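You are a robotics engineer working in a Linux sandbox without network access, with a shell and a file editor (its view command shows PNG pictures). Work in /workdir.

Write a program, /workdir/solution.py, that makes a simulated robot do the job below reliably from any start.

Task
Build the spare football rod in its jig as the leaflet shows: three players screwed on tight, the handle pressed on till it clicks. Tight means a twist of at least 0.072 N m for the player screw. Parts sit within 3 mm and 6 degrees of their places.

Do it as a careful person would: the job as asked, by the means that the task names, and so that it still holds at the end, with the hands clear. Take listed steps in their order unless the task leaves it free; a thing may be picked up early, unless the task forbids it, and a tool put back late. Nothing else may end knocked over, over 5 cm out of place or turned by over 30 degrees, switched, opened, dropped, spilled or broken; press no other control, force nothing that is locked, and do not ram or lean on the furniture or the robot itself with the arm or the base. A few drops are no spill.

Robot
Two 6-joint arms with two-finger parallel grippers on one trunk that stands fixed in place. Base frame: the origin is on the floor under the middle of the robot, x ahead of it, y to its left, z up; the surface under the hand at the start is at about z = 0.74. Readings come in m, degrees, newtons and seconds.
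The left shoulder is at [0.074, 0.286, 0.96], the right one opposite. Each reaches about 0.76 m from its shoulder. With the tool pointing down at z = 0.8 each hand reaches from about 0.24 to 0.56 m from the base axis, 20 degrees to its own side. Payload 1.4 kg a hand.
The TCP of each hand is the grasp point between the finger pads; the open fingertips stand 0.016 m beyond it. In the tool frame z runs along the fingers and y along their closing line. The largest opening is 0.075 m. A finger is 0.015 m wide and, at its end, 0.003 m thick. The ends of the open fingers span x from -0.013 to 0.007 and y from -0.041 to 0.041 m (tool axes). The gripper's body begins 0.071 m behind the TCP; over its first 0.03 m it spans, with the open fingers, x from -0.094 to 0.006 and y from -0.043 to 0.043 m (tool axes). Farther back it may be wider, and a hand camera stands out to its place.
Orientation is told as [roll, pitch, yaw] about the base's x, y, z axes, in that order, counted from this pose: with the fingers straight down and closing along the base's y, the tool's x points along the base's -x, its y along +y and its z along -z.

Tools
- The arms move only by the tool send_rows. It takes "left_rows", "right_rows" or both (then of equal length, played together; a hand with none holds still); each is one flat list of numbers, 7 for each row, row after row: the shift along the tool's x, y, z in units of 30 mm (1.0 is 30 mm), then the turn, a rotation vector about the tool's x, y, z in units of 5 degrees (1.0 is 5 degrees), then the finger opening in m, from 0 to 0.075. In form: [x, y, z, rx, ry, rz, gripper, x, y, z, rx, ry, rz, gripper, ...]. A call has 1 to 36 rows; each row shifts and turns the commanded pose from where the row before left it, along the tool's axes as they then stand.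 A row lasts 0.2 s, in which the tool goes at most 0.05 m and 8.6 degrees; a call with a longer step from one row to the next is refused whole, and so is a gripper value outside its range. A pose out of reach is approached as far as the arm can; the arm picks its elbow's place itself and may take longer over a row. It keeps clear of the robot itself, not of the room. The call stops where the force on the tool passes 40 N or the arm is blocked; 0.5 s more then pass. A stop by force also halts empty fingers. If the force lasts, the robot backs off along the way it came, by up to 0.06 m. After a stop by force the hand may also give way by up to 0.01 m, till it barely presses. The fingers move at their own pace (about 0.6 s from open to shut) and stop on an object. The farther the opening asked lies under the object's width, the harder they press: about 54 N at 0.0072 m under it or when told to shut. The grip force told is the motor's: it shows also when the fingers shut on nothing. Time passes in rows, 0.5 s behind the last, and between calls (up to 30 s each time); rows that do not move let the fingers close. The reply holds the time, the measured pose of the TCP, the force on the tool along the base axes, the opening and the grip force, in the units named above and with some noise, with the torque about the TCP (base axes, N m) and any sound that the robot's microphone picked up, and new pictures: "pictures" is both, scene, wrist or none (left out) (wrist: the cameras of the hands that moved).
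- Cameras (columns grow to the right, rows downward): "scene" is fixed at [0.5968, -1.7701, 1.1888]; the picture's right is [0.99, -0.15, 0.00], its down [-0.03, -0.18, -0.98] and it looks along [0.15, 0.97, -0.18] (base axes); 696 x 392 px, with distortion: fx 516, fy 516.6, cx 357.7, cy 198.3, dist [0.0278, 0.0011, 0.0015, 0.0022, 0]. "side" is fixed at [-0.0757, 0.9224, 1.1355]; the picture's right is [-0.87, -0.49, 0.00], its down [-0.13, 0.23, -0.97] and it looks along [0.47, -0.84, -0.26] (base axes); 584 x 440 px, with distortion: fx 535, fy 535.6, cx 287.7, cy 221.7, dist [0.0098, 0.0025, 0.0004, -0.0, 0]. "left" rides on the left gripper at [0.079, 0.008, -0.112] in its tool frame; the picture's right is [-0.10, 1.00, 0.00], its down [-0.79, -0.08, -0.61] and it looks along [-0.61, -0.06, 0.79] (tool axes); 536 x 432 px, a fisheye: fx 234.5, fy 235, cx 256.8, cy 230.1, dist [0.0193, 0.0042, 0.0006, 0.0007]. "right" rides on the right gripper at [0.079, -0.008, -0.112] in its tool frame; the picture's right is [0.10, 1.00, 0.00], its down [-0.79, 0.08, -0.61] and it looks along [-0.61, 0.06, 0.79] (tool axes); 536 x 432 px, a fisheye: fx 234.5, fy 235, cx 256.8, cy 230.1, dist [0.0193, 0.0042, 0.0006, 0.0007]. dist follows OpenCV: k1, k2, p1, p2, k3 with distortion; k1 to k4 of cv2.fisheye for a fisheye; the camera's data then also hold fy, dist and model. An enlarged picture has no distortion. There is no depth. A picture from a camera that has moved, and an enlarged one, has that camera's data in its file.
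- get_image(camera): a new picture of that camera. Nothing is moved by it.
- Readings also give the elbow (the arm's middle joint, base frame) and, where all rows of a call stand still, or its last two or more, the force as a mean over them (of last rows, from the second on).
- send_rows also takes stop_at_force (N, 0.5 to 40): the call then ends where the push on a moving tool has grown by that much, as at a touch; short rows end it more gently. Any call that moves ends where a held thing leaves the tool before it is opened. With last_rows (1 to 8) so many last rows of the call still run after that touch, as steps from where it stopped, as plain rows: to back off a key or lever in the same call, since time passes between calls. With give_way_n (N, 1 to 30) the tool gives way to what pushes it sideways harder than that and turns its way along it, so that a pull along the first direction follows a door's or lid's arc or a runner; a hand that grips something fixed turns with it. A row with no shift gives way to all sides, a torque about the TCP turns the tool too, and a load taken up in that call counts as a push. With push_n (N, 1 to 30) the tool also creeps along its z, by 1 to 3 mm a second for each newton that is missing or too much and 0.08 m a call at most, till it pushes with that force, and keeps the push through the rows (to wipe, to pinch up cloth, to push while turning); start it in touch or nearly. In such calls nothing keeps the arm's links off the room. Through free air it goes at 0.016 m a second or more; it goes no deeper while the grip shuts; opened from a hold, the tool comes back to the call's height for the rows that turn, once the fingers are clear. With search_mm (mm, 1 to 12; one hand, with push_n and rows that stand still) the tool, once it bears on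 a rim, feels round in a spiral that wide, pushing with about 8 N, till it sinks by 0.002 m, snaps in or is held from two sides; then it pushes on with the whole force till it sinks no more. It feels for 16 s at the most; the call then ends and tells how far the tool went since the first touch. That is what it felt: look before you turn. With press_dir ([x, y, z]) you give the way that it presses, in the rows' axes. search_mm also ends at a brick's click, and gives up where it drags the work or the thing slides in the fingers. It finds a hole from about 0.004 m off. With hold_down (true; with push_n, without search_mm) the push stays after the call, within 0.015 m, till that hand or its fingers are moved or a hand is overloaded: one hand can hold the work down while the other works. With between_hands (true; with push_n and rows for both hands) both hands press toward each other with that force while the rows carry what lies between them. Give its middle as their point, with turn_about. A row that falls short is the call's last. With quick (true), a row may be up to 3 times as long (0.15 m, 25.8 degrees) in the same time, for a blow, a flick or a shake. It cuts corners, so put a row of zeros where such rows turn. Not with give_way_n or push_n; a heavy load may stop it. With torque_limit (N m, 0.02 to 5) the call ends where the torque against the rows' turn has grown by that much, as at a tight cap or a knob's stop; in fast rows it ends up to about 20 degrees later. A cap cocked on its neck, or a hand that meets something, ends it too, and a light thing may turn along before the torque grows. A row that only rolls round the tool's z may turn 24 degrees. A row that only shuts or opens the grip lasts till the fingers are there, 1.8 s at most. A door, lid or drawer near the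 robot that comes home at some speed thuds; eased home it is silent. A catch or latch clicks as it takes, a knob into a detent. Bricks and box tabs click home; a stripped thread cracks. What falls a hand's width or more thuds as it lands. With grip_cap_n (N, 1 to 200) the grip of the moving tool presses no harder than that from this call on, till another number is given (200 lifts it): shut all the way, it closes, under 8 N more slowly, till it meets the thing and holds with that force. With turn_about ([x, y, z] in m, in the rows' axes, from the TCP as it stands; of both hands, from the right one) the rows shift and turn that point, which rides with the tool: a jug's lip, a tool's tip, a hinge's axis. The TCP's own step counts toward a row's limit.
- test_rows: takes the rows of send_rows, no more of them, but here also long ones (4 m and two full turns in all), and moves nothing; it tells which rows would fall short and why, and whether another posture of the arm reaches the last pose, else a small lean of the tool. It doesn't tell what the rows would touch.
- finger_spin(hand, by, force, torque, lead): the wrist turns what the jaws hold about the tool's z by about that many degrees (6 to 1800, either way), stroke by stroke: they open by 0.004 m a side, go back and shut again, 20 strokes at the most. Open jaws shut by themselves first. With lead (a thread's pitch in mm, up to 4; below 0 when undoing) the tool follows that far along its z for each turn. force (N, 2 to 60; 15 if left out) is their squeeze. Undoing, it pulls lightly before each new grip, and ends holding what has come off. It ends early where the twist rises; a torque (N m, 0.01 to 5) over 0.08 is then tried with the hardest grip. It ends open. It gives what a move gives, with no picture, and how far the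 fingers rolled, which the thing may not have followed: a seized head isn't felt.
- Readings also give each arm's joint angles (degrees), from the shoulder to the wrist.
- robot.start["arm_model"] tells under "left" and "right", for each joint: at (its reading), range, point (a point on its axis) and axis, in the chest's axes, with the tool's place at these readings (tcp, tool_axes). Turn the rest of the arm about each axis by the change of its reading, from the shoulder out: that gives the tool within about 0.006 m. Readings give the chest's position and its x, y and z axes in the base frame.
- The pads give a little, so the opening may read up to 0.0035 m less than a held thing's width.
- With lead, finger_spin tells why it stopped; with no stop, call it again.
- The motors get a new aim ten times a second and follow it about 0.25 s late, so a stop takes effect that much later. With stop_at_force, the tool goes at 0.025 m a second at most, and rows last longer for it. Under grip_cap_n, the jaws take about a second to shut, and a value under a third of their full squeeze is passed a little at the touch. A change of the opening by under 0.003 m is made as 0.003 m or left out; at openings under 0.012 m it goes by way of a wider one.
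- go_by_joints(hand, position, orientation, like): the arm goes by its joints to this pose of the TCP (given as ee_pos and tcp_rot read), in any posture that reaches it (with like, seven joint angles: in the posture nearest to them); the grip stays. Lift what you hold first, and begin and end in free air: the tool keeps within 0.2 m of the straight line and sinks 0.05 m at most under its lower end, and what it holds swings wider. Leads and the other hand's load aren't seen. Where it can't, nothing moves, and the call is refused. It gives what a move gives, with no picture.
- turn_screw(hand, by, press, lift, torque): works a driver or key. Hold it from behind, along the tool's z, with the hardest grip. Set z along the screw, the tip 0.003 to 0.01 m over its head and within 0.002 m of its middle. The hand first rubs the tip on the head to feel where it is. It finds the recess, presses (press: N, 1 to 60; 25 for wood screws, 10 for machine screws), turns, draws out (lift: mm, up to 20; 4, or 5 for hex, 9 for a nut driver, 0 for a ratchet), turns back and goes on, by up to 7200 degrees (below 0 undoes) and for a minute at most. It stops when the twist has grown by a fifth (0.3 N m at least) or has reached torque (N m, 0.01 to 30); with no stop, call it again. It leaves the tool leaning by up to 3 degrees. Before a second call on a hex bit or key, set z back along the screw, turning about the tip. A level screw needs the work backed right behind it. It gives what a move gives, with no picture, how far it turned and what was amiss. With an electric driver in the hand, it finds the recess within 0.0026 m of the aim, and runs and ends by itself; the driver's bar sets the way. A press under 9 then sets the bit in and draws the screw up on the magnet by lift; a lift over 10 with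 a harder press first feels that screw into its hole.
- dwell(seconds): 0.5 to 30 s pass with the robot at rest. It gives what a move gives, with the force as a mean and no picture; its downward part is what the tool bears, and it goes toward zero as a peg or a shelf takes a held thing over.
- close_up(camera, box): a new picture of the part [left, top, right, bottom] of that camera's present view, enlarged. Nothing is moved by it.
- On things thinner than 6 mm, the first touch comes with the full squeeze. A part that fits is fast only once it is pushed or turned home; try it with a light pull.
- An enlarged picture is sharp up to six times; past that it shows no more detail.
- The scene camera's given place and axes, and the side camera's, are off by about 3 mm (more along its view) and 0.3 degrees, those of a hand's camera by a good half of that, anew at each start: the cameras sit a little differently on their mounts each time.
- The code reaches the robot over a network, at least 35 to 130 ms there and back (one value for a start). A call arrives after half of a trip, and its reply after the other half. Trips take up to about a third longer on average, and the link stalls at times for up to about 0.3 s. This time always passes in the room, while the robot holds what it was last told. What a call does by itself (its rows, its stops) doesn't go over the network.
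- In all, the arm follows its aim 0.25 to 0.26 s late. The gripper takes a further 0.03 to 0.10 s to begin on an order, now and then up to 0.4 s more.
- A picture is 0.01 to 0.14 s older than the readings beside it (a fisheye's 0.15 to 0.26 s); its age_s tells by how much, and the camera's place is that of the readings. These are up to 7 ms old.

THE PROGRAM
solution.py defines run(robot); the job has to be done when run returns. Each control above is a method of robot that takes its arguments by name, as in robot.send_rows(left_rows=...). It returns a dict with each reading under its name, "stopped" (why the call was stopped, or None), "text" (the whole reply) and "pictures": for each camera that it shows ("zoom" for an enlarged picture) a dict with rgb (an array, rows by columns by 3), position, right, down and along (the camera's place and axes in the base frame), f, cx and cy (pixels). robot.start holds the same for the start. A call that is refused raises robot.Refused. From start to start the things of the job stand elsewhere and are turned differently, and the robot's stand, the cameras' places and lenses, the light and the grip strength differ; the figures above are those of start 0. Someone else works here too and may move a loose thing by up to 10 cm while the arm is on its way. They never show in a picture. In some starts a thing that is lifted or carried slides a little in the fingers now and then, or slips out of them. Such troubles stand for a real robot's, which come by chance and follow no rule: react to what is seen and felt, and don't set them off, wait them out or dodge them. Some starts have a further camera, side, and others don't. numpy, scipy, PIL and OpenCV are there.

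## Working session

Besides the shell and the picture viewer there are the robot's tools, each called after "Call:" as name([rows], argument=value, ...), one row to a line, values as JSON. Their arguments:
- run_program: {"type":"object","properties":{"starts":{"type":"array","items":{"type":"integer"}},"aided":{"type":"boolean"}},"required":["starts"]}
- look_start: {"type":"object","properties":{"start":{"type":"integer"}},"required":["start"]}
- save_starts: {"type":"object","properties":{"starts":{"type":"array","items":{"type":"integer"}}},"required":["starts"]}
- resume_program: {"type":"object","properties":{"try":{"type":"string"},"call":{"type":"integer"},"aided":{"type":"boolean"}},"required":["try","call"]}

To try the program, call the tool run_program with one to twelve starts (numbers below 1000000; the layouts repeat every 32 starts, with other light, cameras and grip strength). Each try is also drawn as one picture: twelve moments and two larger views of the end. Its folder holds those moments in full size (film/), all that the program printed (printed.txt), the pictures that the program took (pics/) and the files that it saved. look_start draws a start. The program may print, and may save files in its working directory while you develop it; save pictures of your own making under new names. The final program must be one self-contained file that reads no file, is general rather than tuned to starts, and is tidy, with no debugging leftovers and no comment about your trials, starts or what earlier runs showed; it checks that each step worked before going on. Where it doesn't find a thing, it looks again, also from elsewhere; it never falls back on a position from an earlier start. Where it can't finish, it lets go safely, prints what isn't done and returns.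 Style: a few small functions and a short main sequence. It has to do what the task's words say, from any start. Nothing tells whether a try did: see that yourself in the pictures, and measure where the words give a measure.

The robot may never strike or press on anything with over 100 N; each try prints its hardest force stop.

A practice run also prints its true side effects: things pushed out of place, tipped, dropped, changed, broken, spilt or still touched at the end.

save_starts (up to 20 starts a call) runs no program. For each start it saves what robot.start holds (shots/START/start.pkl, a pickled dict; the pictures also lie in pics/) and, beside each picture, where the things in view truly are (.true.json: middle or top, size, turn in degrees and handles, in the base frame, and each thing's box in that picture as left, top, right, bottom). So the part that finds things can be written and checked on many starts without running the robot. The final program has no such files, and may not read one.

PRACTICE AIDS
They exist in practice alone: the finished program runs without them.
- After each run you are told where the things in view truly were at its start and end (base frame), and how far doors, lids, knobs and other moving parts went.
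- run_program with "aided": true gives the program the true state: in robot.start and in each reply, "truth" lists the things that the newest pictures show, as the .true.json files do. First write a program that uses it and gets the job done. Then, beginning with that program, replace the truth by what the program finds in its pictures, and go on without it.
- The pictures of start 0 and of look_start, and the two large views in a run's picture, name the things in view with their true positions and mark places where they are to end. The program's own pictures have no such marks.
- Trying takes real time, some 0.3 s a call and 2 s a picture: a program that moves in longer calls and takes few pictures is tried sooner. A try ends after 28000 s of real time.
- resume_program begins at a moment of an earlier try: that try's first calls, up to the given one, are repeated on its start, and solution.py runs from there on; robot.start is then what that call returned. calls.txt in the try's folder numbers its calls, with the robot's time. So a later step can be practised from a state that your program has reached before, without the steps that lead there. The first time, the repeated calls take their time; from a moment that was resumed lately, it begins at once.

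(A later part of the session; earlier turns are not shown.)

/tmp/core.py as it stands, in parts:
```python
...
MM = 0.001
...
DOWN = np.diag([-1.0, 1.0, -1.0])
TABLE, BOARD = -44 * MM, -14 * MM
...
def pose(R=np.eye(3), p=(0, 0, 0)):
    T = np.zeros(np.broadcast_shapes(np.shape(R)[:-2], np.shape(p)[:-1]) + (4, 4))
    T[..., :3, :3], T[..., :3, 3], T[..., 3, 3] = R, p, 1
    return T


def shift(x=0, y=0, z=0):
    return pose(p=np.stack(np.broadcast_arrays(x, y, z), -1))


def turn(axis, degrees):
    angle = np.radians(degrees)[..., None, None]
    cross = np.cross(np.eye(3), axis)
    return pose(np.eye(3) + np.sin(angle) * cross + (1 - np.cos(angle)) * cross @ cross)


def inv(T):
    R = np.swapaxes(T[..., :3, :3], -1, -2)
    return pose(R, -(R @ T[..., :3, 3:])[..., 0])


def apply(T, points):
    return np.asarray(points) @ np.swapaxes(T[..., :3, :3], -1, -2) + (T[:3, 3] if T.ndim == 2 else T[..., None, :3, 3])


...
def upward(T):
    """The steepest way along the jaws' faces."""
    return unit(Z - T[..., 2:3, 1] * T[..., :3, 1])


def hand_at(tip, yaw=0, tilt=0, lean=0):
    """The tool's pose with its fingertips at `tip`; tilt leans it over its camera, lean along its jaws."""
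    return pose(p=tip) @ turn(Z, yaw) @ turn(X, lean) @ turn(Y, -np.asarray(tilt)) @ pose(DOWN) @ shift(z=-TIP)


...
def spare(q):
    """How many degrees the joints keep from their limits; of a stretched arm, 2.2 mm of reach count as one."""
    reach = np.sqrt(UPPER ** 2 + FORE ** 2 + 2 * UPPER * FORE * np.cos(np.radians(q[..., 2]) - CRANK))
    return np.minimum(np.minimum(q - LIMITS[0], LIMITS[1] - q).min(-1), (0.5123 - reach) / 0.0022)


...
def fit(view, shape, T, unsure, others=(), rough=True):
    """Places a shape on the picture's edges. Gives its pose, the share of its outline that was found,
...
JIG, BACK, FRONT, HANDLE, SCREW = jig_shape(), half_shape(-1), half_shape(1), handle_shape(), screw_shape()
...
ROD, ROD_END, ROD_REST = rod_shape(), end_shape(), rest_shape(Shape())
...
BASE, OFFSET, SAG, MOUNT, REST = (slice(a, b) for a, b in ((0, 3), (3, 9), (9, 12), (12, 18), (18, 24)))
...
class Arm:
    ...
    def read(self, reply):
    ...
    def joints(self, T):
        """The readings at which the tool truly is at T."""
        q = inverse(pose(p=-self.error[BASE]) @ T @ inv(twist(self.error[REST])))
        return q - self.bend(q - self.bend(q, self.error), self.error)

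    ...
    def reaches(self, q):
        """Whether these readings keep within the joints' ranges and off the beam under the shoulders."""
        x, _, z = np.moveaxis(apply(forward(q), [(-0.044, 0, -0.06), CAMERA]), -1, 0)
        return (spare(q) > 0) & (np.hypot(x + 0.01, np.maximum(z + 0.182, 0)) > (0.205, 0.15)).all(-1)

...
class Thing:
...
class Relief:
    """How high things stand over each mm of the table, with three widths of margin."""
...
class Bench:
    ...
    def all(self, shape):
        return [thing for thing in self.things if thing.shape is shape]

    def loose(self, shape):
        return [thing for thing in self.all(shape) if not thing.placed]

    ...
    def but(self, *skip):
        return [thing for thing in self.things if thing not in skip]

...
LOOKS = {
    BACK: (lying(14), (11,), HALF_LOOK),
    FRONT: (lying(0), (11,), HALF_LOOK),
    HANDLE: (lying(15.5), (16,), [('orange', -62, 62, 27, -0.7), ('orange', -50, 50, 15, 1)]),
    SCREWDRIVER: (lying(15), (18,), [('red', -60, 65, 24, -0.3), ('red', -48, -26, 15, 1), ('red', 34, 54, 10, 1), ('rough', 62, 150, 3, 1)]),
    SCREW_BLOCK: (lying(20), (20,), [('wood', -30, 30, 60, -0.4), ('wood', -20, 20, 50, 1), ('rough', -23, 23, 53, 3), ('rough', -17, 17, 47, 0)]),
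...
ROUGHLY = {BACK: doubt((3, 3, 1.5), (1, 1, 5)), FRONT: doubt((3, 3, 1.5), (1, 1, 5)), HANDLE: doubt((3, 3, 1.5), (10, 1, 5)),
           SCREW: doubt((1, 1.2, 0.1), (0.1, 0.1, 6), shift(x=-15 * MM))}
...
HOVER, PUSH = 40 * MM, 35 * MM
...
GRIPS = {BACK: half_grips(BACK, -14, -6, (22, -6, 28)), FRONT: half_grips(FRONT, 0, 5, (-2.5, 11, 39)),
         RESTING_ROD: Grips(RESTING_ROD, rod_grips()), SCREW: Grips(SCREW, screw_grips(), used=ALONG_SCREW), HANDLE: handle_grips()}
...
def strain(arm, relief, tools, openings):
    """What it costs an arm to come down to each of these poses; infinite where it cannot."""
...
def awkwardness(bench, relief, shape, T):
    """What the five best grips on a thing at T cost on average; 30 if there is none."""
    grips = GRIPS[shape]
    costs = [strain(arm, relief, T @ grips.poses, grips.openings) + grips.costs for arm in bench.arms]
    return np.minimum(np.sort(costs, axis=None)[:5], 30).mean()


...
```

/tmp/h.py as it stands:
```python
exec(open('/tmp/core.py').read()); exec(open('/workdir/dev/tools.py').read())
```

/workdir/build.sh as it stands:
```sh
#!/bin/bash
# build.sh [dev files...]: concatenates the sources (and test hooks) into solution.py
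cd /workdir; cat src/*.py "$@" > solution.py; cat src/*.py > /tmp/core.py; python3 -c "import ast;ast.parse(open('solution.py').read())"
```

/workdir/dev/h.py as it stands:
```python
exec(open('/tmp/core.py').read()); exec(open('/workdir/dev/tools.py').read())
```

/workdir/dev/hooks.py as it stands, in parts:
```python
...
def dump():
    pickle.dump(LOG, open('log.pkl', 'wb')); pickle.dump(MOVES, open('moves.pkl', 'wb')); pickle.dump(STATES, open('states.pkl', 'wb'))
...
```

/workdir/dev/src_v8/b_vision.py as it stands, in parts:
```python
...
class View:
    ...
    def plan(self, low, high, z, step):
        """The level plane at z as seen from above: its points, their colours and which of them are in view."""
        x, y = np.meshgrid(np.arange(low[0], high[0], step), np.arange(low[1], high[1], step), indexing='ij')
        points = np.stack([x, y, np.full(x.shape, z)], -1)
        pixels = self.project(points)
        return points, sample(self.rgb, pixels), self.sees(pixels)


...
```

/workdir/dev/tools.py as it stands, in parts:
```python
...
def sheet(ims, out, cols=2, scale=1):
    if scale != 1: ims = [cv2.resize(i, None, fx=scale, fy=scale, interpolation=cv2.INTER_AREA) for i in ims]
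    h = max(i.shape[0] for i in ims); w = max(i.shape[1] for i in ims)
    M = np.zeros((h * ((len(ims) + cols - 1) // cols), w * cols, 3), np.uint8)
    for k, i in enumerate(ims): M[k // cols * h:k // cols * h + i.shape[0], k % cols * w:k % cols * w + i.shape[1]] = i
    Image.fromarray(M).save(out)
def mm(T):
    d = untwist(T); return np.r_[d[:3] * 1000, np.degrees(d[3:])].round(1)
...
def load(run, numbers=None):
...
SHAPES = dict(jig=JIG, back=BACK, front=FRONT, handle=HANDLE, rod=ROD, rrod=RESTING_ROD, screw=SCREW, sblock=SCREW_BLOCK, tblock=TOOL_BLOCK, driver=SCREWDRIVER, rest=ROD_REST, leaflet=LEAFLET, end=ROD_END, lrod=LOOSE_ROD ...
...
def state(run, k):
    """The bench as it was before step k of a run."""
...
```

```bash
cd /workdir; cat src/d_arm.py; sed -n 60,90p dev/tools.py | cut -c1-160; head -20 dev/t_push.py
```

```text
# ---------------------------------------------------------------- an arm

STICTION = np.array([0.28, 0.85, 0.5, 0.35, 0.45, 0.45])
PLAY = np.array([0.18, 0, 0, 0, 0, 0.2])
STIFFNESS = np.array([80, 80, 70, 20, 10, 10])
FLAT = np.array([1, 1, 0, 0, 0, 1])
SHAKE = np.array([0, 0, 0, 0, 1.5, 1.5])
DRIFT, EMPTY = doubt(1.0, 0.4), 1.5 * MM
STRIDE = np.array([1.5, 1.5, 1.5, 2.5, 2.5, 3.5])
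BASE, OFFSET, SAG, MOUNT, REST = (slice(a, b) for a, b in ((0, 3), (3, 9), (9, 12), (12, 18), (18, 24)))


def camera_axes(picture):
    return Rotation.from_matrix(np.array([picture['right'], picture['down'], picture['along']]).T).as_matrix()


def yielding(q, load):
    """How far the joints yield when the tool exerts a load: a force, and the point on the tool where it acts."""
    force = load[0] @ forward(q)[:3, :3]
    return np.degrees(np.degrees(np.r_[force, np.cross(load[1], force)] @ jacobian(q)) / STIFFNESS)


class Arm:
    """An arm with its camera. Its readings are off, so a Kalman filter, fed with views of the jig and the fingers,
    keeps an `error`: the shoulder's place, the joints' offsets and sag, the camera's seat, and a rest that drifts."""

    def __init__(self, robot, hand):
        self.robot, self.hand, self.opening, self.parked = robot, hand, 0.075, False
        self.side, self.heard = 1 if hand == 'left' else -1, ''
        self.held, self.hold, self.source, self.wide = None, np.eye(4), np.eye(4), 0.075
        self.error = np.r_[np.subtract(SHOULDERS[hand], (0.5, 0.15, 0.74 - TABLE)), np.zeros(6), 0.15, 0.5, 0.8, np.zeros(12)]
        self.unsure = np.diag(np.r_[0.1, 0.1, 0.005, 1, 1, 1, 3, 3, 3, 0.3, 0.4, 0.4,
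                                    np.diag(doubt((2, 2, 3), 0.35)) ** 0.5, np.diag(DRIFT) ** 0.5] ** 2)
        self.q, self.slack = None, np.zeros(6)
        self.read(robot.start)
        self.command, self.aim, self.load = forward(self.q), self.q, np.zeros((2, 3))
        self.lens = robot.start['pictures'][hand]
        self.seat = pose(self.told[:3, :3].T @ camera_axes(self.lens), CAMERA + self.side * 7.7 * MM * Y)

    def call(self, control, **arguments):
        try:
            reply = getattr(self.robot, control)(**arguments)
        except self.robot.Refused as refusal:
            raise Trouble('the robot refused: %s' % refusal)
        self.heard += str(reply.get('heard') or '')
        return reply

    def read(self, reply):
        self.reply, self.width = reply, reply[self.hand + '_grip_width']
        R = Rotation.from_euler('xyz', reply[self.hand + '_tcp_rot'], degrees=True).as_matrix()
        self.told = pose(R @ DOWN, reply[self.hand + '_ee_pos'])
        q = inverse(pose(p=-np.array(SHOULDERS[self.hand])) @ self.told)
        if self.q is not None:
            self.slack = np.clip(self.slack - (q - self.q), -PLAY, PLAY)
            distance, angle = apart(forward(self.q), forward(q))
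            keep = np.r_[np.ones(18), np.full(6, np.exp(-(distance + angle * 0.003) / 0.2))]
            self.error *= keep
            self.unsure *= np.outer(keep, keep)
            self.unsure[REST, REST] += DRIFT * (1 - keep[-1] ** 2) + doubt(0.2, 0.05)
        self.q = q
        self.carry()

    def carry(self):
        if self.held:
            self.held.T = self.tool @ self.hold

    def bend(self, q, error):
        """What the joints' true angles have beyond their readings."""
        return error[..., OFFSET] + error[..., SAG] * np.sin(np.radians(q[..., 1:4].cumsum(-1))) @ np.eye(6)[1:4]

    def at(self, q, error=None):
        """Where the tool truly is at these readings."""
        error = self.error if error is None else error
        return pose(p=error[..., BASE]) @ forward(q + self.bend(q, error)) @ twist(error[..., REST])

    def joints(self, T):
        """The readings at which the tool truly is at T."""
        q = inverse(pose(p=-self.error[BASE]) @ T @ inv(twist(self.error[REST])))
        return q - self.bend(q - self.bend(q, self.error), self.error)

    @property
    def tool(self):
        return self.at(self.q + self.slack)

    def mount(self, error):
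        return self.seat @ twist(error[..., MOUNT])

    def camera(self, error):
        return self.at(self.q + self.slack, error) @ self.mount(error)

    def effect(self, shown):
        """How a pose that depends on `error` follows each part of it."""
        return untwist(inv(shown(self.error)) @ shown(self.error + 1e-6 * np.eye(24))).T / 1e-6

    def doubt_of(self, T):
        """How unsure the arm is of where a thing that lies at T shows in its pictures."""
        effect = self.effect(lambda error: inv(self.camera(error)) @ T)
        return effect @ self.unsure @ effect.T

    def learn(self, shown, seen, information):
        """Takes in the pose `seen` that a picture gives for what `shown` works out from the error."""
        noise = np.linalg.inv(information + np.linalg.inv(doubt(1000, 300))) + doubt(0.1, 0.05)
        before = self.error.copy()
        for _ in range(3):
            effect = self.effect(shown)
            gain = self.unsure @ effect.T @ np.linalg.inv(effect @ self.unsure @ effect.T + noise)
            self.error = before + gain @ (untwist(inv(shown(self.error)) @ seen) + effect @ (self.error - before))
        self.unsure -= gain @ effect @ self.unsure
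        self.carry()

    def reaches(self, q):
        """Whether these readings keep within the joints' ranges and off the beam under the shoulders."""
        x, _, z = np.moveaxis(apply(forward(q), [(-0.044, 0, -0.06), CAMERA]), -1, 0)
        return (spare(q) > 0) & (np.hypot(x + 0.01, np.maximum(z + 0.182, 0)) > (0.205, 0.15)).all(-1)

    def rows(self, way):
        """The rows that lead the commanded pose through these poses. The robot rounds each; the next makes up for it."""
        rows, command = [], self.command
        for goal in way:
            distance, angle = apart(command, goal)
            for T in between(command, goal, int(max(distance / 0.048, angle / 8.4)) + 1):
                move = untwist(inv(command) @ T)
                move = np.r_[move[:3].round(4), np.radians(np.degrees(move[3:]).round(2))]
                command = command @ twist(move)
                rows.append((np.r_[move[:3] / 0.03, np.degrees(move[3:]) / 5, self.opening], command))
        return rows

    def send(self, aims, opening=None, load=None, **options):
        """Commands joint angles, one after the other, ahead by as much as the joints yield to the load, which changes evenly."""
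        self.opening = self.opening if opening is None else opening
        aims = np.atleast_2d(aims)
        loads = np.linspace(self.load, self.load if load is None else load, len(aims) + 1)[1:]
        rows = self.rows(forward(aims + [yielding(*both) for both in zip(aims, loads)]))
        if spare(aims).min() < min(-2.5, spare(self.aim) - 1):
            raise OutOfReach('a pose is out of reach')
        for first in range(0, len(rows), 36):
            numbers, commands = map(np.array, zip(*rows[first:first + 36]))
            order = {self.hand + '_rows': numbers.ravel().tolist()}
            if apart(self.command, commands)[0].max() > 0.03 and 'fall short' in self.call('test_rows', **order)['text']:
                raise OutOfReach('the arm cannot go that way')
            self.read(self.call('send_rows', **order, **options))
            self.command, self.load = commands[-1], loads[-1]
            self.aim = aims[-1] if first + 36 >= len(rows) else self.q
            if self.reply['stopped']:
                reason = self.reply['stopped']
                self.relax()
                raise Trouble('the arm was stopped: %s' % reason)
            if self.held and self.width < EMPTY:
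                raise Trouble('it slipped out of the hand')

    def relax(self):
        """Commands the very pose that is read."""
        self.command, self.aim, self.load = forward(self.q), self.q, np.zeros((2, 3))
        self.read(self.call('go_by_joints', hand=self.hand, position=self.reply[self.hand + '_ee_pos'],
                            orientation=self.reply[self.hand + '_tcp_rot']))

    def follow(self, way, **options):
        """Goes through these readings, each joint commanded ahead by as much as it sticks."""
        aims, lead, rest = [], np.clip(self.aim - self.q, -STICTION, STICTION), self.q + self.slack
        for q in way:
            moving = np.abs(q - rest) > 0.1
            lead = np.where(moving, np.sign(q - rest) * (0.9 * STICTION + PLAY), lead)
            rest = np.where(moving, q, rest)
            aims.append(q + lead)
        self.send(aims, **options)

    def sweep(self, way, **options):
        """Goes on from the first of these readings without a jerk: a joint's lead fades as the joint slows down to turn back."""
        self.send(way[1:] + STICTION * np.clip(2 * np.diff(way, axis=0), -0.9, 0.9), **options)

    def glide(self, T, step=0.012):
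        """Goes straight to T."""
        distance, angle = apart(self.tool, T)
        self.follow(self.joints(between(self.tool, T, int(max(distance / step, angle / 5)) + 1)))

    def rise(self, way, step=0.012):
        """Takes the tool up; where it cannot go straight, the shoulder lifts it."""
        try:
            self.glide(pose(p=way) @ self.tool, step)
        except OutOfReach:
            self.follow(self.q - np.outer(np.arange(1, 6), np.eye(6)[1]))

    def peck(self, goal, hold, back):
        """Backs off and comes afresh, always in the same manner, so that the frame at `hold` on the tool misses the goal
        by much the same each time; gives that miss. The first joint is too coarse for small steps: the wrist stands in."""
        q, top = (self.joints(pose(p=step) @ goal @ inv(hold)) for step in (0 * back, back))
        lead = np.where(np.abs(q - top) > 0.3, 0.8 * np.sign(q - top) * STICTION, -0.17 * SHAKE)
        gap = self.q[0] + self.slack[0] - q[0]
        if abs(gap) < 0.35 and lead[0] == 0:
            follow = carried(hold) @ jacobian(q) * np.array([[1], [1], [1], [0.02], [0.02], [0.05]])
            step = np.r_[self.aim[0] - q[0], -gap * np.linalg.lstsq(follow[:, 1:], follow[:, 0], rcond=None)[0]]
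        else:
            step = np.eye(6)[0] * -np.sign(gap) * (lead[0] == 0) * (0.8 * STICTION + PLAY)
        way = [top - lead + SHAKE] * 2 + [top - lead] * 2 + list(np.linspace(top, q, 5)[1:] + lead)
        self.send(way + step)
        return untwist(inv(goal) @ self.tool @ hold)

    def land(self, T, tolerance, touch=False):
        """Brings the tool to T, within the tolerance if a few tries do it; with `touch`, its fingertips feel for the table there."""
        tip, miss = pose(T[:3, :3].T, TIP * Z), np.zeros(6)
        learnt = FLAT if touch else np.ones(6)
        for gain in (0.7, 0.5, 0.4, 0.3, 0.3, 0.3):
            miss += gain * learnt * (self.peck(T @ tip @ twist(-miss) @ shift(z=-5 * MM * touch), tip, 20 * MM * upward(T)) - miss)
            if np.linalg.norm((untwist(inv(T @ tip) @ self.tool @ tip) * learnt)[:3]) < tolerance:
                break

    def grip(self, opening, force=200):
        self.send([self.aim] * 3, opening, grip_cap_n=force)

    def look(self, points=None, margin=12):
        """The camera's whole picture, or an enlarged one of these points."""
        time.sleep(0.25)
        if points is None:
            picture = self.call('get_image', camera=self.hand)['pictures'][self.hand]
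        else:
            size = np.array(self.lens['rgb'].shape[1::-1])
            pixels = np.clip(project(self.lens, apply(inv(self.camera(self.error)), points)), 0, size)
            half = np.clip(np.ptp(pixels, axis=0).max() / 2 + margin, 40, 150)
            middle = np.clip((pixels.min(0) + pixels.max(0)) / 2, half * 0.8, size - half * 0.8)
            box = np.clip([middle - half, middle + half], 0, size).astype(int).ravel().tolist()
            picture = self.call('close_up', camera=self.hand, box=box)['pictures']['zoom']
        aside = pose((self.told @ self.seat)[:3, :3].T @ camera_axes(picture))
        view = View(picture, self.camera(self.error) @ aside)
        view.aside, margin = aside, int(picture['f'] / 90) + 1
        for side, k in itertools.product((1, -1), (0, 4, 8, 12)):
            view.cover(apply(self.tool, finger(side, self.width)[k:k + 8]), margin)
        view.cover(apply(self.tool, PALM), margin)
        return view

    def fix(self, view, others=(), shape=JIG, guess=np.eye(4), unsure=None):
        """Finds the jig in the view and learns from it where the tool is; says whether that worked."""
        unsure = 2 * self.doubt_of(np.eye(4)) if unsure is None else unsure
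        if len(outline(view, shape, guess, others)[0]) < 35:
            return False
        seen, share, information = fit(view, shape, guess, unsure, others)
        note('fix', view, Thing(shape, guess), seen, share)
        if share < 0.55:
            return False
        self.learn(lambda error: inv(self.camera(error)), inv(self.camera(self.error)) @ seen, information / 4)
        view.eye = self.camera(self.error) @ view.aside
        return True

    def find_fingers(self):
        """Learns from the open fingertips how the camera truly sits on the hand."""
        view = self.look(apply(self.tool, [(0, side * 0.045, z) for side in (1, -1) for z in (TIP, -0.02)]))
        view.free[3:-3, 3:-3] = 1
        seen, share, information = fit(view, tips_shape(self.width), self.tool, doubt(2, 0.3))
        if share > 0.6:
            self.learn(lambda error: inv(self.mount(error)), inv(self.camera(self.error)) @ seen, information / 16)
        return share > 0.6
            if any(len(u) != len(uv) for u in us): print('skip'); continue
            Js = np.stack([((u - uv) * n).sum(1) / 1e-6 for u in us], 1)
            A = Jp.T * w @ Jp + np.eye(6); B = Jp.T * w @ Js
            H += Js.T * w @ Js - B.T @ np.linalg.solve(A, B)
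            g += Js.T * w @ r - B.T @ np.linalg.solve(A, Jp.T * w @ r)
            ss += (w * r * r).sum(); nn += w.sum()
        d = np.linalg.solve(H + np.eye(len(free)) * 3, g)
        for k, v in zip(free, d): par[k] += float(np.clip(v, -1, 1))
    print('rms %.2f' % np.sqrt(ss / nn), {k: round(par[k], 2) for k in free})
def truths(L):
    """name -> list of (xy in jig frame, yaw)"""
    th = {}
    for r in L:
        for t in (r.get('truth') or []):
            if 'size' in t: th[(t['name'], tuple(t['centre']))] = t
    o = np.array([t['centre'] for t in th.values() if t['name'] == 'screw block'][0][:2]) + (.061, .33)
    out = {}
    for t in th.values(): out.setdefault(t['name'], []).append((np.array(t['centre'][:2]) - o, t['yaw']))
    return out
def note(*a): pass
SHAPES = dict(jig=JIG, back=BACK, front=FRONT, handle=HANDLE, rod=ROD, rrod=RESTING_ROD, screw=SCREW, sblock=SCREW_BLOCK, tblock=TOOL_BLOCK, driver=SCREWDRIVER,
def show(run, numbers, out='/tmp/a.png', cols=3, scale=1, bare=False):
    L = load(run, numbers); ims = []
    for k in numbers:
        r = L[k]; last = {}
        for tag, name, eye, T0, T, share in r['items']: last[name] = (SHAPES[name], r['eye'] @ inv(eye) @ T, share)
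        ims.append(draw(r['view'], [] if bare else [x[:2] for x in last.values()], 1, 'v%d ' % k + ' '.join('%s %.2f' % (n, x[2]) for n, x in last.items())))
    sheet(ims, out, cols, scale)
class _R: pass
def offline(n):
    rb = _R(); rb.start = pickle.load(open(f'/workdir/shots/{n}/start.pkl', 'rb')); b = Bench(rb)
exec(open('/workdir/dev/h.py').read())
import time as _t
cases = [('039_start19', 232, -299, 89, 0), ('039_start19', 183.3, -221, 65, 0), ('039_start19', 199.6, -226, 88.6, 0), ('039_start15', 165, -79, -142, 0), ('039_start14', -101, -141, -110.5, 0), ('039_start17', 64.5, -41, 75, 0), ('039_start15', 187, -63, -142, 0)] + pickle.load(open('/tmp/bad1.pkl', 'rb'))[:9]
for run, x, y, h, r in cases[int(sys.argv[1])::2]:
    b = state(run, 12); b.things = [t for t in b.things if t.shape is not SCREW or t.placed]
    s = b.add(SCREW, shift(x*MM, y*MM) @ turn(Z, h) @ LOOKS[SCREW][0]); text = ''; t0 = _t.time(); g = GRIPS[SCREW]
    for _ in range(7):
        rl = Relief(b.but(s)); cost = awkwardness(b, rl, SCREW, s.T); text += ' [%.0f]' % cost
        if cost <= 19: break
        push = plan_push(b, s)
        if not push: text += ' NO PUSH'; break
        a, start, way = push
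        s.T = pose(p=0.7 * PUSH * way) @ s.T; text += ' %s %s %.0f;' % (a.hand[0], Rotation.from_matrix((start @ inv(pose(DOWN)))[:3, :3]).as_euler('yxz', degrees=True).round(), np.degrees(np.arctan2(way[1], way[0])))
    print(run[9:], '%4.0f %4.0f %4.0f r%.2f' % (x, y, h, r), '%.0fs' % (_t.time() - t0), text, flush=True)
```

```bash
cd /workdir; ./build.sh >/dev/null; sed -n '/^def state/,/^def /p' dev/tools.py | head -20; cat > dev/t_scoop.py <<'E'
exec(open('/workdir/dev/h.py').read())
b = state('052_start102', 206)
for t in b.things: print([k for k,v in SHAPES.items() if v is t.shape], mm(t.T))
rod = b.all(ROD)[0]
print([a.error[BASE].round(3) for a in b.arms])
for x in (100, 120, 140, 160, 182, 200):
    T = shift(x*MM, 0.053, TABLE+8*MM) @ turn(Z, 90)
    out = []
    for arm in b.arms:
        for tilt in (-30, -15, 0, 15, 30, 45):
            leans = np.arange(-60, 61, 1.)
            H = T @ hand_at(-36*MM*X, 180, tilt, leans) @ shift(z=3*MM)
            q = arm.joints(H); above = arm.joints(pose(p=HOVER*upward(H)) @ H)
            ok = arm.reaches(q) & (np.minimum(spare(q), spare(above)) > 3)
            out.append('%3.0f' % leans[ok][np.abs(leans[ok]).argmin()] if ok.any() else '  -')
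        out.append('|')
    print(x, ' '.join(out))
E
python3 dev/t_scoop.py
```

```text
def state(run, k):
    """The bench as it was before step k of a run."""
    s = pickle.loads(pickle.load(open(f'/workdir/runs/{run}/states.pkl', 'rb'))[k])
    bench = Bench.__new__(Bench); bench.unseen = bench.busy = None; bench.arms = []; bench.things = []; bench.sides = s['sides']; bench.rng = np.random.default_rng(0); bench.surveys = 1; bench.doubtful = []
    shapes = dict(SHAPES, unseen=UNSEEN)
    for n, T, placed in s['things']:
        bench.add(shapes[n], T).placed = placed
        if n == 'unseen': bench.unseen = bench.things[-1]
    bench.jig = bench.things[0]
    for d in s['arms']:
        a = Arm.__new__(Arm); a.__dict__.update(d); a.held = None; bench.arms.append(a)
    return bench
def fake(bench):
['jig'] [0. 0. 0. 0. 0. 0.]
['rod'] [181.8  48.3 -38.8  -0.4   0.4  86.4]
['leaflet'] [ 221.6 -107.   -44.     0.     0.     7. ]
['back'] [0. 0. 0. 0. 0. 0.]
['back'] [  0. 190.   0.   0.   0.   0.]
['back'] [   0. -190.    0.    0.    0.    0.]
['front'] [-169. -189.  -44.    0.    0.  152.]
['front'] [-140.5 -300.   -44.     0.     0.    16. ]
['front'] [ -50.5 -538.5  -44.     0.     0.   -56. ]
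['handle'] [  60.  -350.   -28.5   -0.    -0.  -120. ]
['driver'] [-53.5 382.5 -29.    0.    0.    0. ]
['tblock'] [  55.1 -483.3   26.5   -0.2    0.2    0.4]
['sblock'] [ -59.8 -329.7  -23.4    0.    -0.    -0.1]
['screw'] [ -71.4 -412.9  -39.3    3.     3.6  -79.7]
['screw'] [-115.  -365.   -39.2   -3.4    3.4   90. ]
['rest'] [138.9  51.4 -22.4  -0.3  -0.1  85.8]
[array([-0.443,  0.208,  0.175]), array([-0.433, -0.388,  0.177])]
100  47  28  17  11   7   4 |  45  54   -   -   -   - |
120  53  33  22  15  11   9 |  42  52   -   -   -   - |
140   -  38  27  20  16  14 |  40  50   -   -   -   - |
160   -  44  32  25  21  19 |  42  48   -   -   -   - |
182   -  52  38  30  26  26 |  54  54   -   -   -   - |
200   -  60  43  35  31  31 |   -   -   -   -   -   - |
```

```bash
cd /workdir; cat > dev/t_103.py <<'E'
exec(open('/workdir/dev/h.py').read())
b = state('052_start103', 4)
h = b.loose(BACK)[0]; rl = Relief(b.but(h)); g = GRIPS[BACK]
print([a.error[BASE].round(3) for a in b.arms])
for y in (-44, -80, 0, 60):
  for x in (170, 160, 155, 150, 145, 140, 133):
    h.T = shift(x*MM, y*MM) @ turn(Z, -90.4) @ LOOKS[BACK][0]
    costs = np.array([strain(arm, rl, h.T @ g.poses, g.openings) + g.costs for arm in b.arms])
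    k, n = np.unravel_index(costs.argmin(), costs.shape)
    print(x, y, 'awk %.1f' % awkwardness(b, rl, BACK, h.T), 'n', np.isfinite(costs).sum(1), np.sort(costs, axis=None)[:3].round(1), k, Rotation.from_matrix((g.poses[n] @ inv(pose(DOWN)))[:3,:3]).as_euler('yxz', degrees=True).round(), g.widths[n])
E
python3 dev/t_103.py
```

```text
[array([-0.447,  0.114,  0.18 ]), array([-0.431, -0.49 ,  0.181])]
170 -44 awk 17.7 n [7 0] [ 8.7 10.7 21.7] 0 [-40.   0.  90.] 0.028
160 -44 awk 19.7 n [3 0] [ 6.6  8.6 23.5] 0 [-40.   0.  90.] 0.028
155 -44 awk 19.5 n [3 0] [ 5.5  7.5 24.7] 0 [-40.   0.  90.] 0.028
150 -44 awk 12.4 n [4 0] [5.5 7.5 8.6] 0 [-40.   0.  90.] 0.028
145 -44 awk 12.0 n [4 0] [5.5 7.5 7.5] 0 [-40.   0.  90.] 0.028
140 -44 awk 11.6 n [4 0] [5.5 6.5 7.5] 0 [-40.   0.  90.] 0.028
133 -44 awk 30.0 n [0 0] [inf inf inf] 0 [-5.  0. -0.] 0.03
170 -80 awk 26.4 n [3 0] [22.3 24.3 25.4] 0 [-40.  10.  30.] 0.0157
160 -80 awk 21.1 n [3 0] [ 9.6 11.6 24.4] 0 [-40.   0.  90.] 0.028
155 -80 awk 21.8 n [2 0] [ 8.5 10.5  inf] 0 [-40.   0.  90.] 0.028
150 -80 awk 21.4 n [2 0] [7.5 9.5 inf] 0 [-40.   0.  90.] 0.028
145 -80 awk 22.0 n [2 0] [ 8.5 11.5  inf] 0 [-40.   0.  90.] 0.028
140 -80 awk 21.8 n [2 0] [ 7.5 11.5  inf] 0 [-40.   0.  90.] 0.028
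133 -80 awk 30.0 n [0 0] [inf inf inf] 0 [-5.  0. -0.] 0.03
170 0 awk 16.5 n [9 0] [ 5.7  7.7 21.7] 0 [-40.   0.  90.] 0.028
160 0 awk 10.8 n [7 0] [5.5 7.5 7.8] 0 [-40.   0.  90.] 0.028
155 0 awk 10.5 n [5 0] [5.5 6.7 7.5] 0 [-40.   0.  90.] 0.028
150 0 awk 11.2 n [4 0] [5.5 5.6 7.5] 0 [-40.   0.  90.] 0.028
145 0 awk 6.8 n [6 0] [5.  5.5 7. ] 0 [-35.   0.  90.] 0.028
140 0 awk 6.6 n [6 0] [5.  5.5 7. ] 0 [-35.   0.  90.] 0.028
133 0 awk 30.0 n [0 0] [inf inf inf] 0 [-5.  0. -0.] 0.03
170 60 awk 10.5 n [10  0] [5.5 7.3 7.5] 0 [-40.   0.  90.] 0.028
160 60 awk 9.9 n [5 0] [5.1 5.5 7.1] 0 [-35.   0.  90.] 0.028
155 60 awk 6.7 n [7 0] [5.  5.5 7. ] 0 [-35.   0.  90.] 0.028
150 60 awk 6.5 n [6 0] [5.  5.5 7. ] 0 [-35.   0.  90.] 0.028
145 60 awk 6.2 n [6 0] [5.  5.5 6.2] 0 [-35.   0.  90.] 0.028
140 60 awk 5.9 n [6 0] [5.  5.1 5.5] 0 [-35.   0.  90.] 0.028
133 60 awk 30.0 n [0 0] [inf inf inf] 0 [-5.  0. -0.] 0.03
```

```bash
cd /workdir; cat > dev/t_weak.py <<'E'
exec(open('/workdir/dev/h.py').read())
import os
rows = []
for run in sorted(os.listdir('runs')):
    if not run.startswith(('052', '047')): continue
    L0 = pickle.load(open(f'runs/{run}/log.pkl', 'rb'))
    sure = [it[4] for r in L0 for it in r['items'] if it[0] == 'near' and it[1] == 'screw' and it[5] > 0.6 and it[4][2, 3] < -0.03]
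    want = [k for k, r in enumerate(L0) if any(it[0] == 'near' and it[1] == 'screw' and (0.25 < it[5] < 0.55 or it[5] > .25 and it[4][2,3] > -0.02) for it in r['items'])][:60]
    L = load(run, want)
    for k in want:
        for tag, name, eye, T0, T, score in L[k]['items']:
            if tag == 'near' and name == 'screw' and (0.25 < score < 0.55 or score > .25 and T[2,3] > -0.02):
                v = L[k]['view']; v.eye = eye
                T2, share, _ = fit(v, SCREW, T, ROUGHLY[SCREW], [Thing(JIG, np.eye(4))])
                true = any(np.linalg.norm(apply(T, 15*MM*X) - apply(S, 15*MM*X)) < 0.008 for S in sure)
                rows.append((true, T[2,3] > -0.02, score, share, run[4:], k, apply(T, 15*MM*X)[:2] / MM))
pickle.dump(rows, open('/tmp/weak.pkl', 'wb'))
for true in (True, False):
    for board in (False, True):
        rs = sorted((r for r in rows if r[0] == true and r[1] == board), key=lambda r: -r[3])
        print('true', true, 'board', board, len(rs))
        print('  ' + '; '.join('%.2f/%.2f %s v%d (%.0f %.0f)' % (r[2], r[3], r[4][5:], r[5], *r[6]) for r in (rs[:14] if not true else rs[::max(1, len(rs)//24)])))
E
python3 dev/t_weak.py
```

```text
true True board False 48
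  0.54/0.89 106 v31 (73 -217); 0.45/0.83 106 v268 (71 -219); 0.43/0.83 106 v143 (71 -219); 0.41/0.83 106 v249 (71 -219); 0.52/0.82 106 v265 (73 -218); 0.44/0.82 106 v115 (72 -217); 0.52/0.81 106 v313 (73 -219); 0.44/0.81 106 v191 (71 -218); 0.41/0.80 106 v193 (71 -219); 0.45/0.80 106 v117 (70 -219); 0.45/0.80 106 v144 (71 -219); 0.46/0.80 106 v142 (72 -218); 0.45/0.78 106 v297 (71 -219); 0.45/0.78 106 v267 (72 -217); 0.46/0.77 106 v248 (71 -219); 0.46/0.76 106 v145 (71 -219); 0.39/0.76 106 v247 (71 -218); 0.47/0.75 106 v166 (71 -218); 0.40/0.74 106 v269 (70 -219); 0.41/0.73 106 v194 (72 -219); 0.44/0.72 106 v294 (72 -218); 0.44/0.68 106 v169 (72 -219); 0.41/0.66 106 v271 (72 -219); 0.41/0.34 31 v135 (143 -158)
true True board True 0
  
true False board False 11
  0.45/0.51 100 v155 (118 -350); 0.31/0.50 100 v153 (56 -339); 0.29/0.45 105 v112 (-101 -503); 0.35/0.43 29 v30 (-55 -280); 0.28/0.41 29 v33 (19 -444); 0.27/0.39 100 v365 (57 -337); 0.38/0.38 31 v33 (19 -448); 0.32/0.38 30 v31 (20 -447); 0.45/0.36 106 v33 (-30 -448); 0.35/0.28 102 v30 (86 -156); 0.31/0.27 106 v315 (18 -444)
true False board True 63
  0.64/0.83 24 v126 (31 35); 0.57/0.81 100 v432 (-71 277); 0.71/0.75 100 v205 (-76 278); 0.47/0.74 106 v141 (47 -178); 0.72/0.70 100 v318 (-77 277); 0.76/0.67 100 v293 (-76 278); 0.34/0.58 100 v412 (-92 211); 0.49/0.58 106 v225 (46 284); 0.36/0.57 106 v217 (-92 139); 0.29/0.56 100 v390 (-29 -233); 0.56/0.56 106 v213 (-80 248); 0.41/0.55 100 v185 (-90 166); 0.32/0.55 100 v254 (27 246); 0.30/0.54 100 v323 (26 264)
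```

```bash
cd /workdir; cat > /tmp/t.py <<'E'
exec(open('/workdir/dev/h.py').read())
L = load('052_start106', [115, 213, 217, 220, 225, 141, 134])
ims = []
for k, low, high in ((213, (-0.11, 0.2), (0.07, 0.31)), (225, (-0.11, 0.2), (0.07, 0.31)), (115, (-0.11, -0.26), (0.07, -0.15)), (141, (-0.11, -0.26), (0.07, -0.15))):
    v = L[k]['view']; v.eye = L[k]['items'][-1][2]
    pts, col, seen = v.plan(np.array(low), np.array(high), BOARD + 3*MM, 0.4*MM)
    im = np.ascontiguousarray(col.astype(np.uint8))
    for x in np.arange(-100, 70, 20):
        r = int((x*MM - low[0]) / (0.4*MM)); cv2.line(im, (0, r), (8, r), (255,0,0)); cv2.putText(im, str(x), (10, r+4), 0, 0.35, (255,0,0))
    for y in np.arange(round(low[1]/MM), high[1]/MM, 20):
        c = int((y*MM - low[1]) / (0.4*MM)); cv2.line(im, (c, 0), (c, 8), (255,0,0)); cv2.putText(im, '%d' % y, (c-10, 20), 0, 0.35, (255,0,0))
    ims.append(im)
sheet(ims, '/tmp/a.png', 4)
E
python3 /tmp/t.py; sed -n '/def without/,/^    def /p' src/b_vision.py; sed -n '/^class Shape/,/def edge/p' src/*.py
```

```text
    def without(self, things, floor=TABLE):
        """A copy that also leaves out what these things cover; what makes up the floor itself covers nothing."""
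        view = copy.copy(self)
        view.free = self.free.copy()
        for T, (low, high) in ((T, solid) for shape, T in things for solid in shape.solids):
            points = apply(T, grid(low - 3 * MM, high + 3 * MM, 0.05))
            ahead = apply(inv(self.eye), points)[:, 2] > 0.03
            if ahead.any() and points[:, 2].max() > floor + 4 * MM:
                view.cover(points[ahead], 1)
        return view

    def plan(self, low, high, z, step):
class Shape:
    """A thing's edges and solid boxes. An edge point holds its place, its tangent, the normals of the two
    faces that meet there, the radius of their fillet and how the thing's colour differs from what lies behind."""

    def __init__(self, step=2.0):
        self.step, self.rows, self.solids, self.dark = step, np.zeros((0, 16)), [], []

    def add(self, points, tangent, n1, n2, radius, tone):
        columns = [points * MM, tangent, n1, n2, [radius * MM], tone]
        self.rows = np.vstack([self.rows, np.hstack([np.broadcast_to(c, (len(points), np.shape(c)[-1])) for c in columns])])

    def edge(self, a, b, n1, n2, radius=0, tone=ANY, step=None):
```

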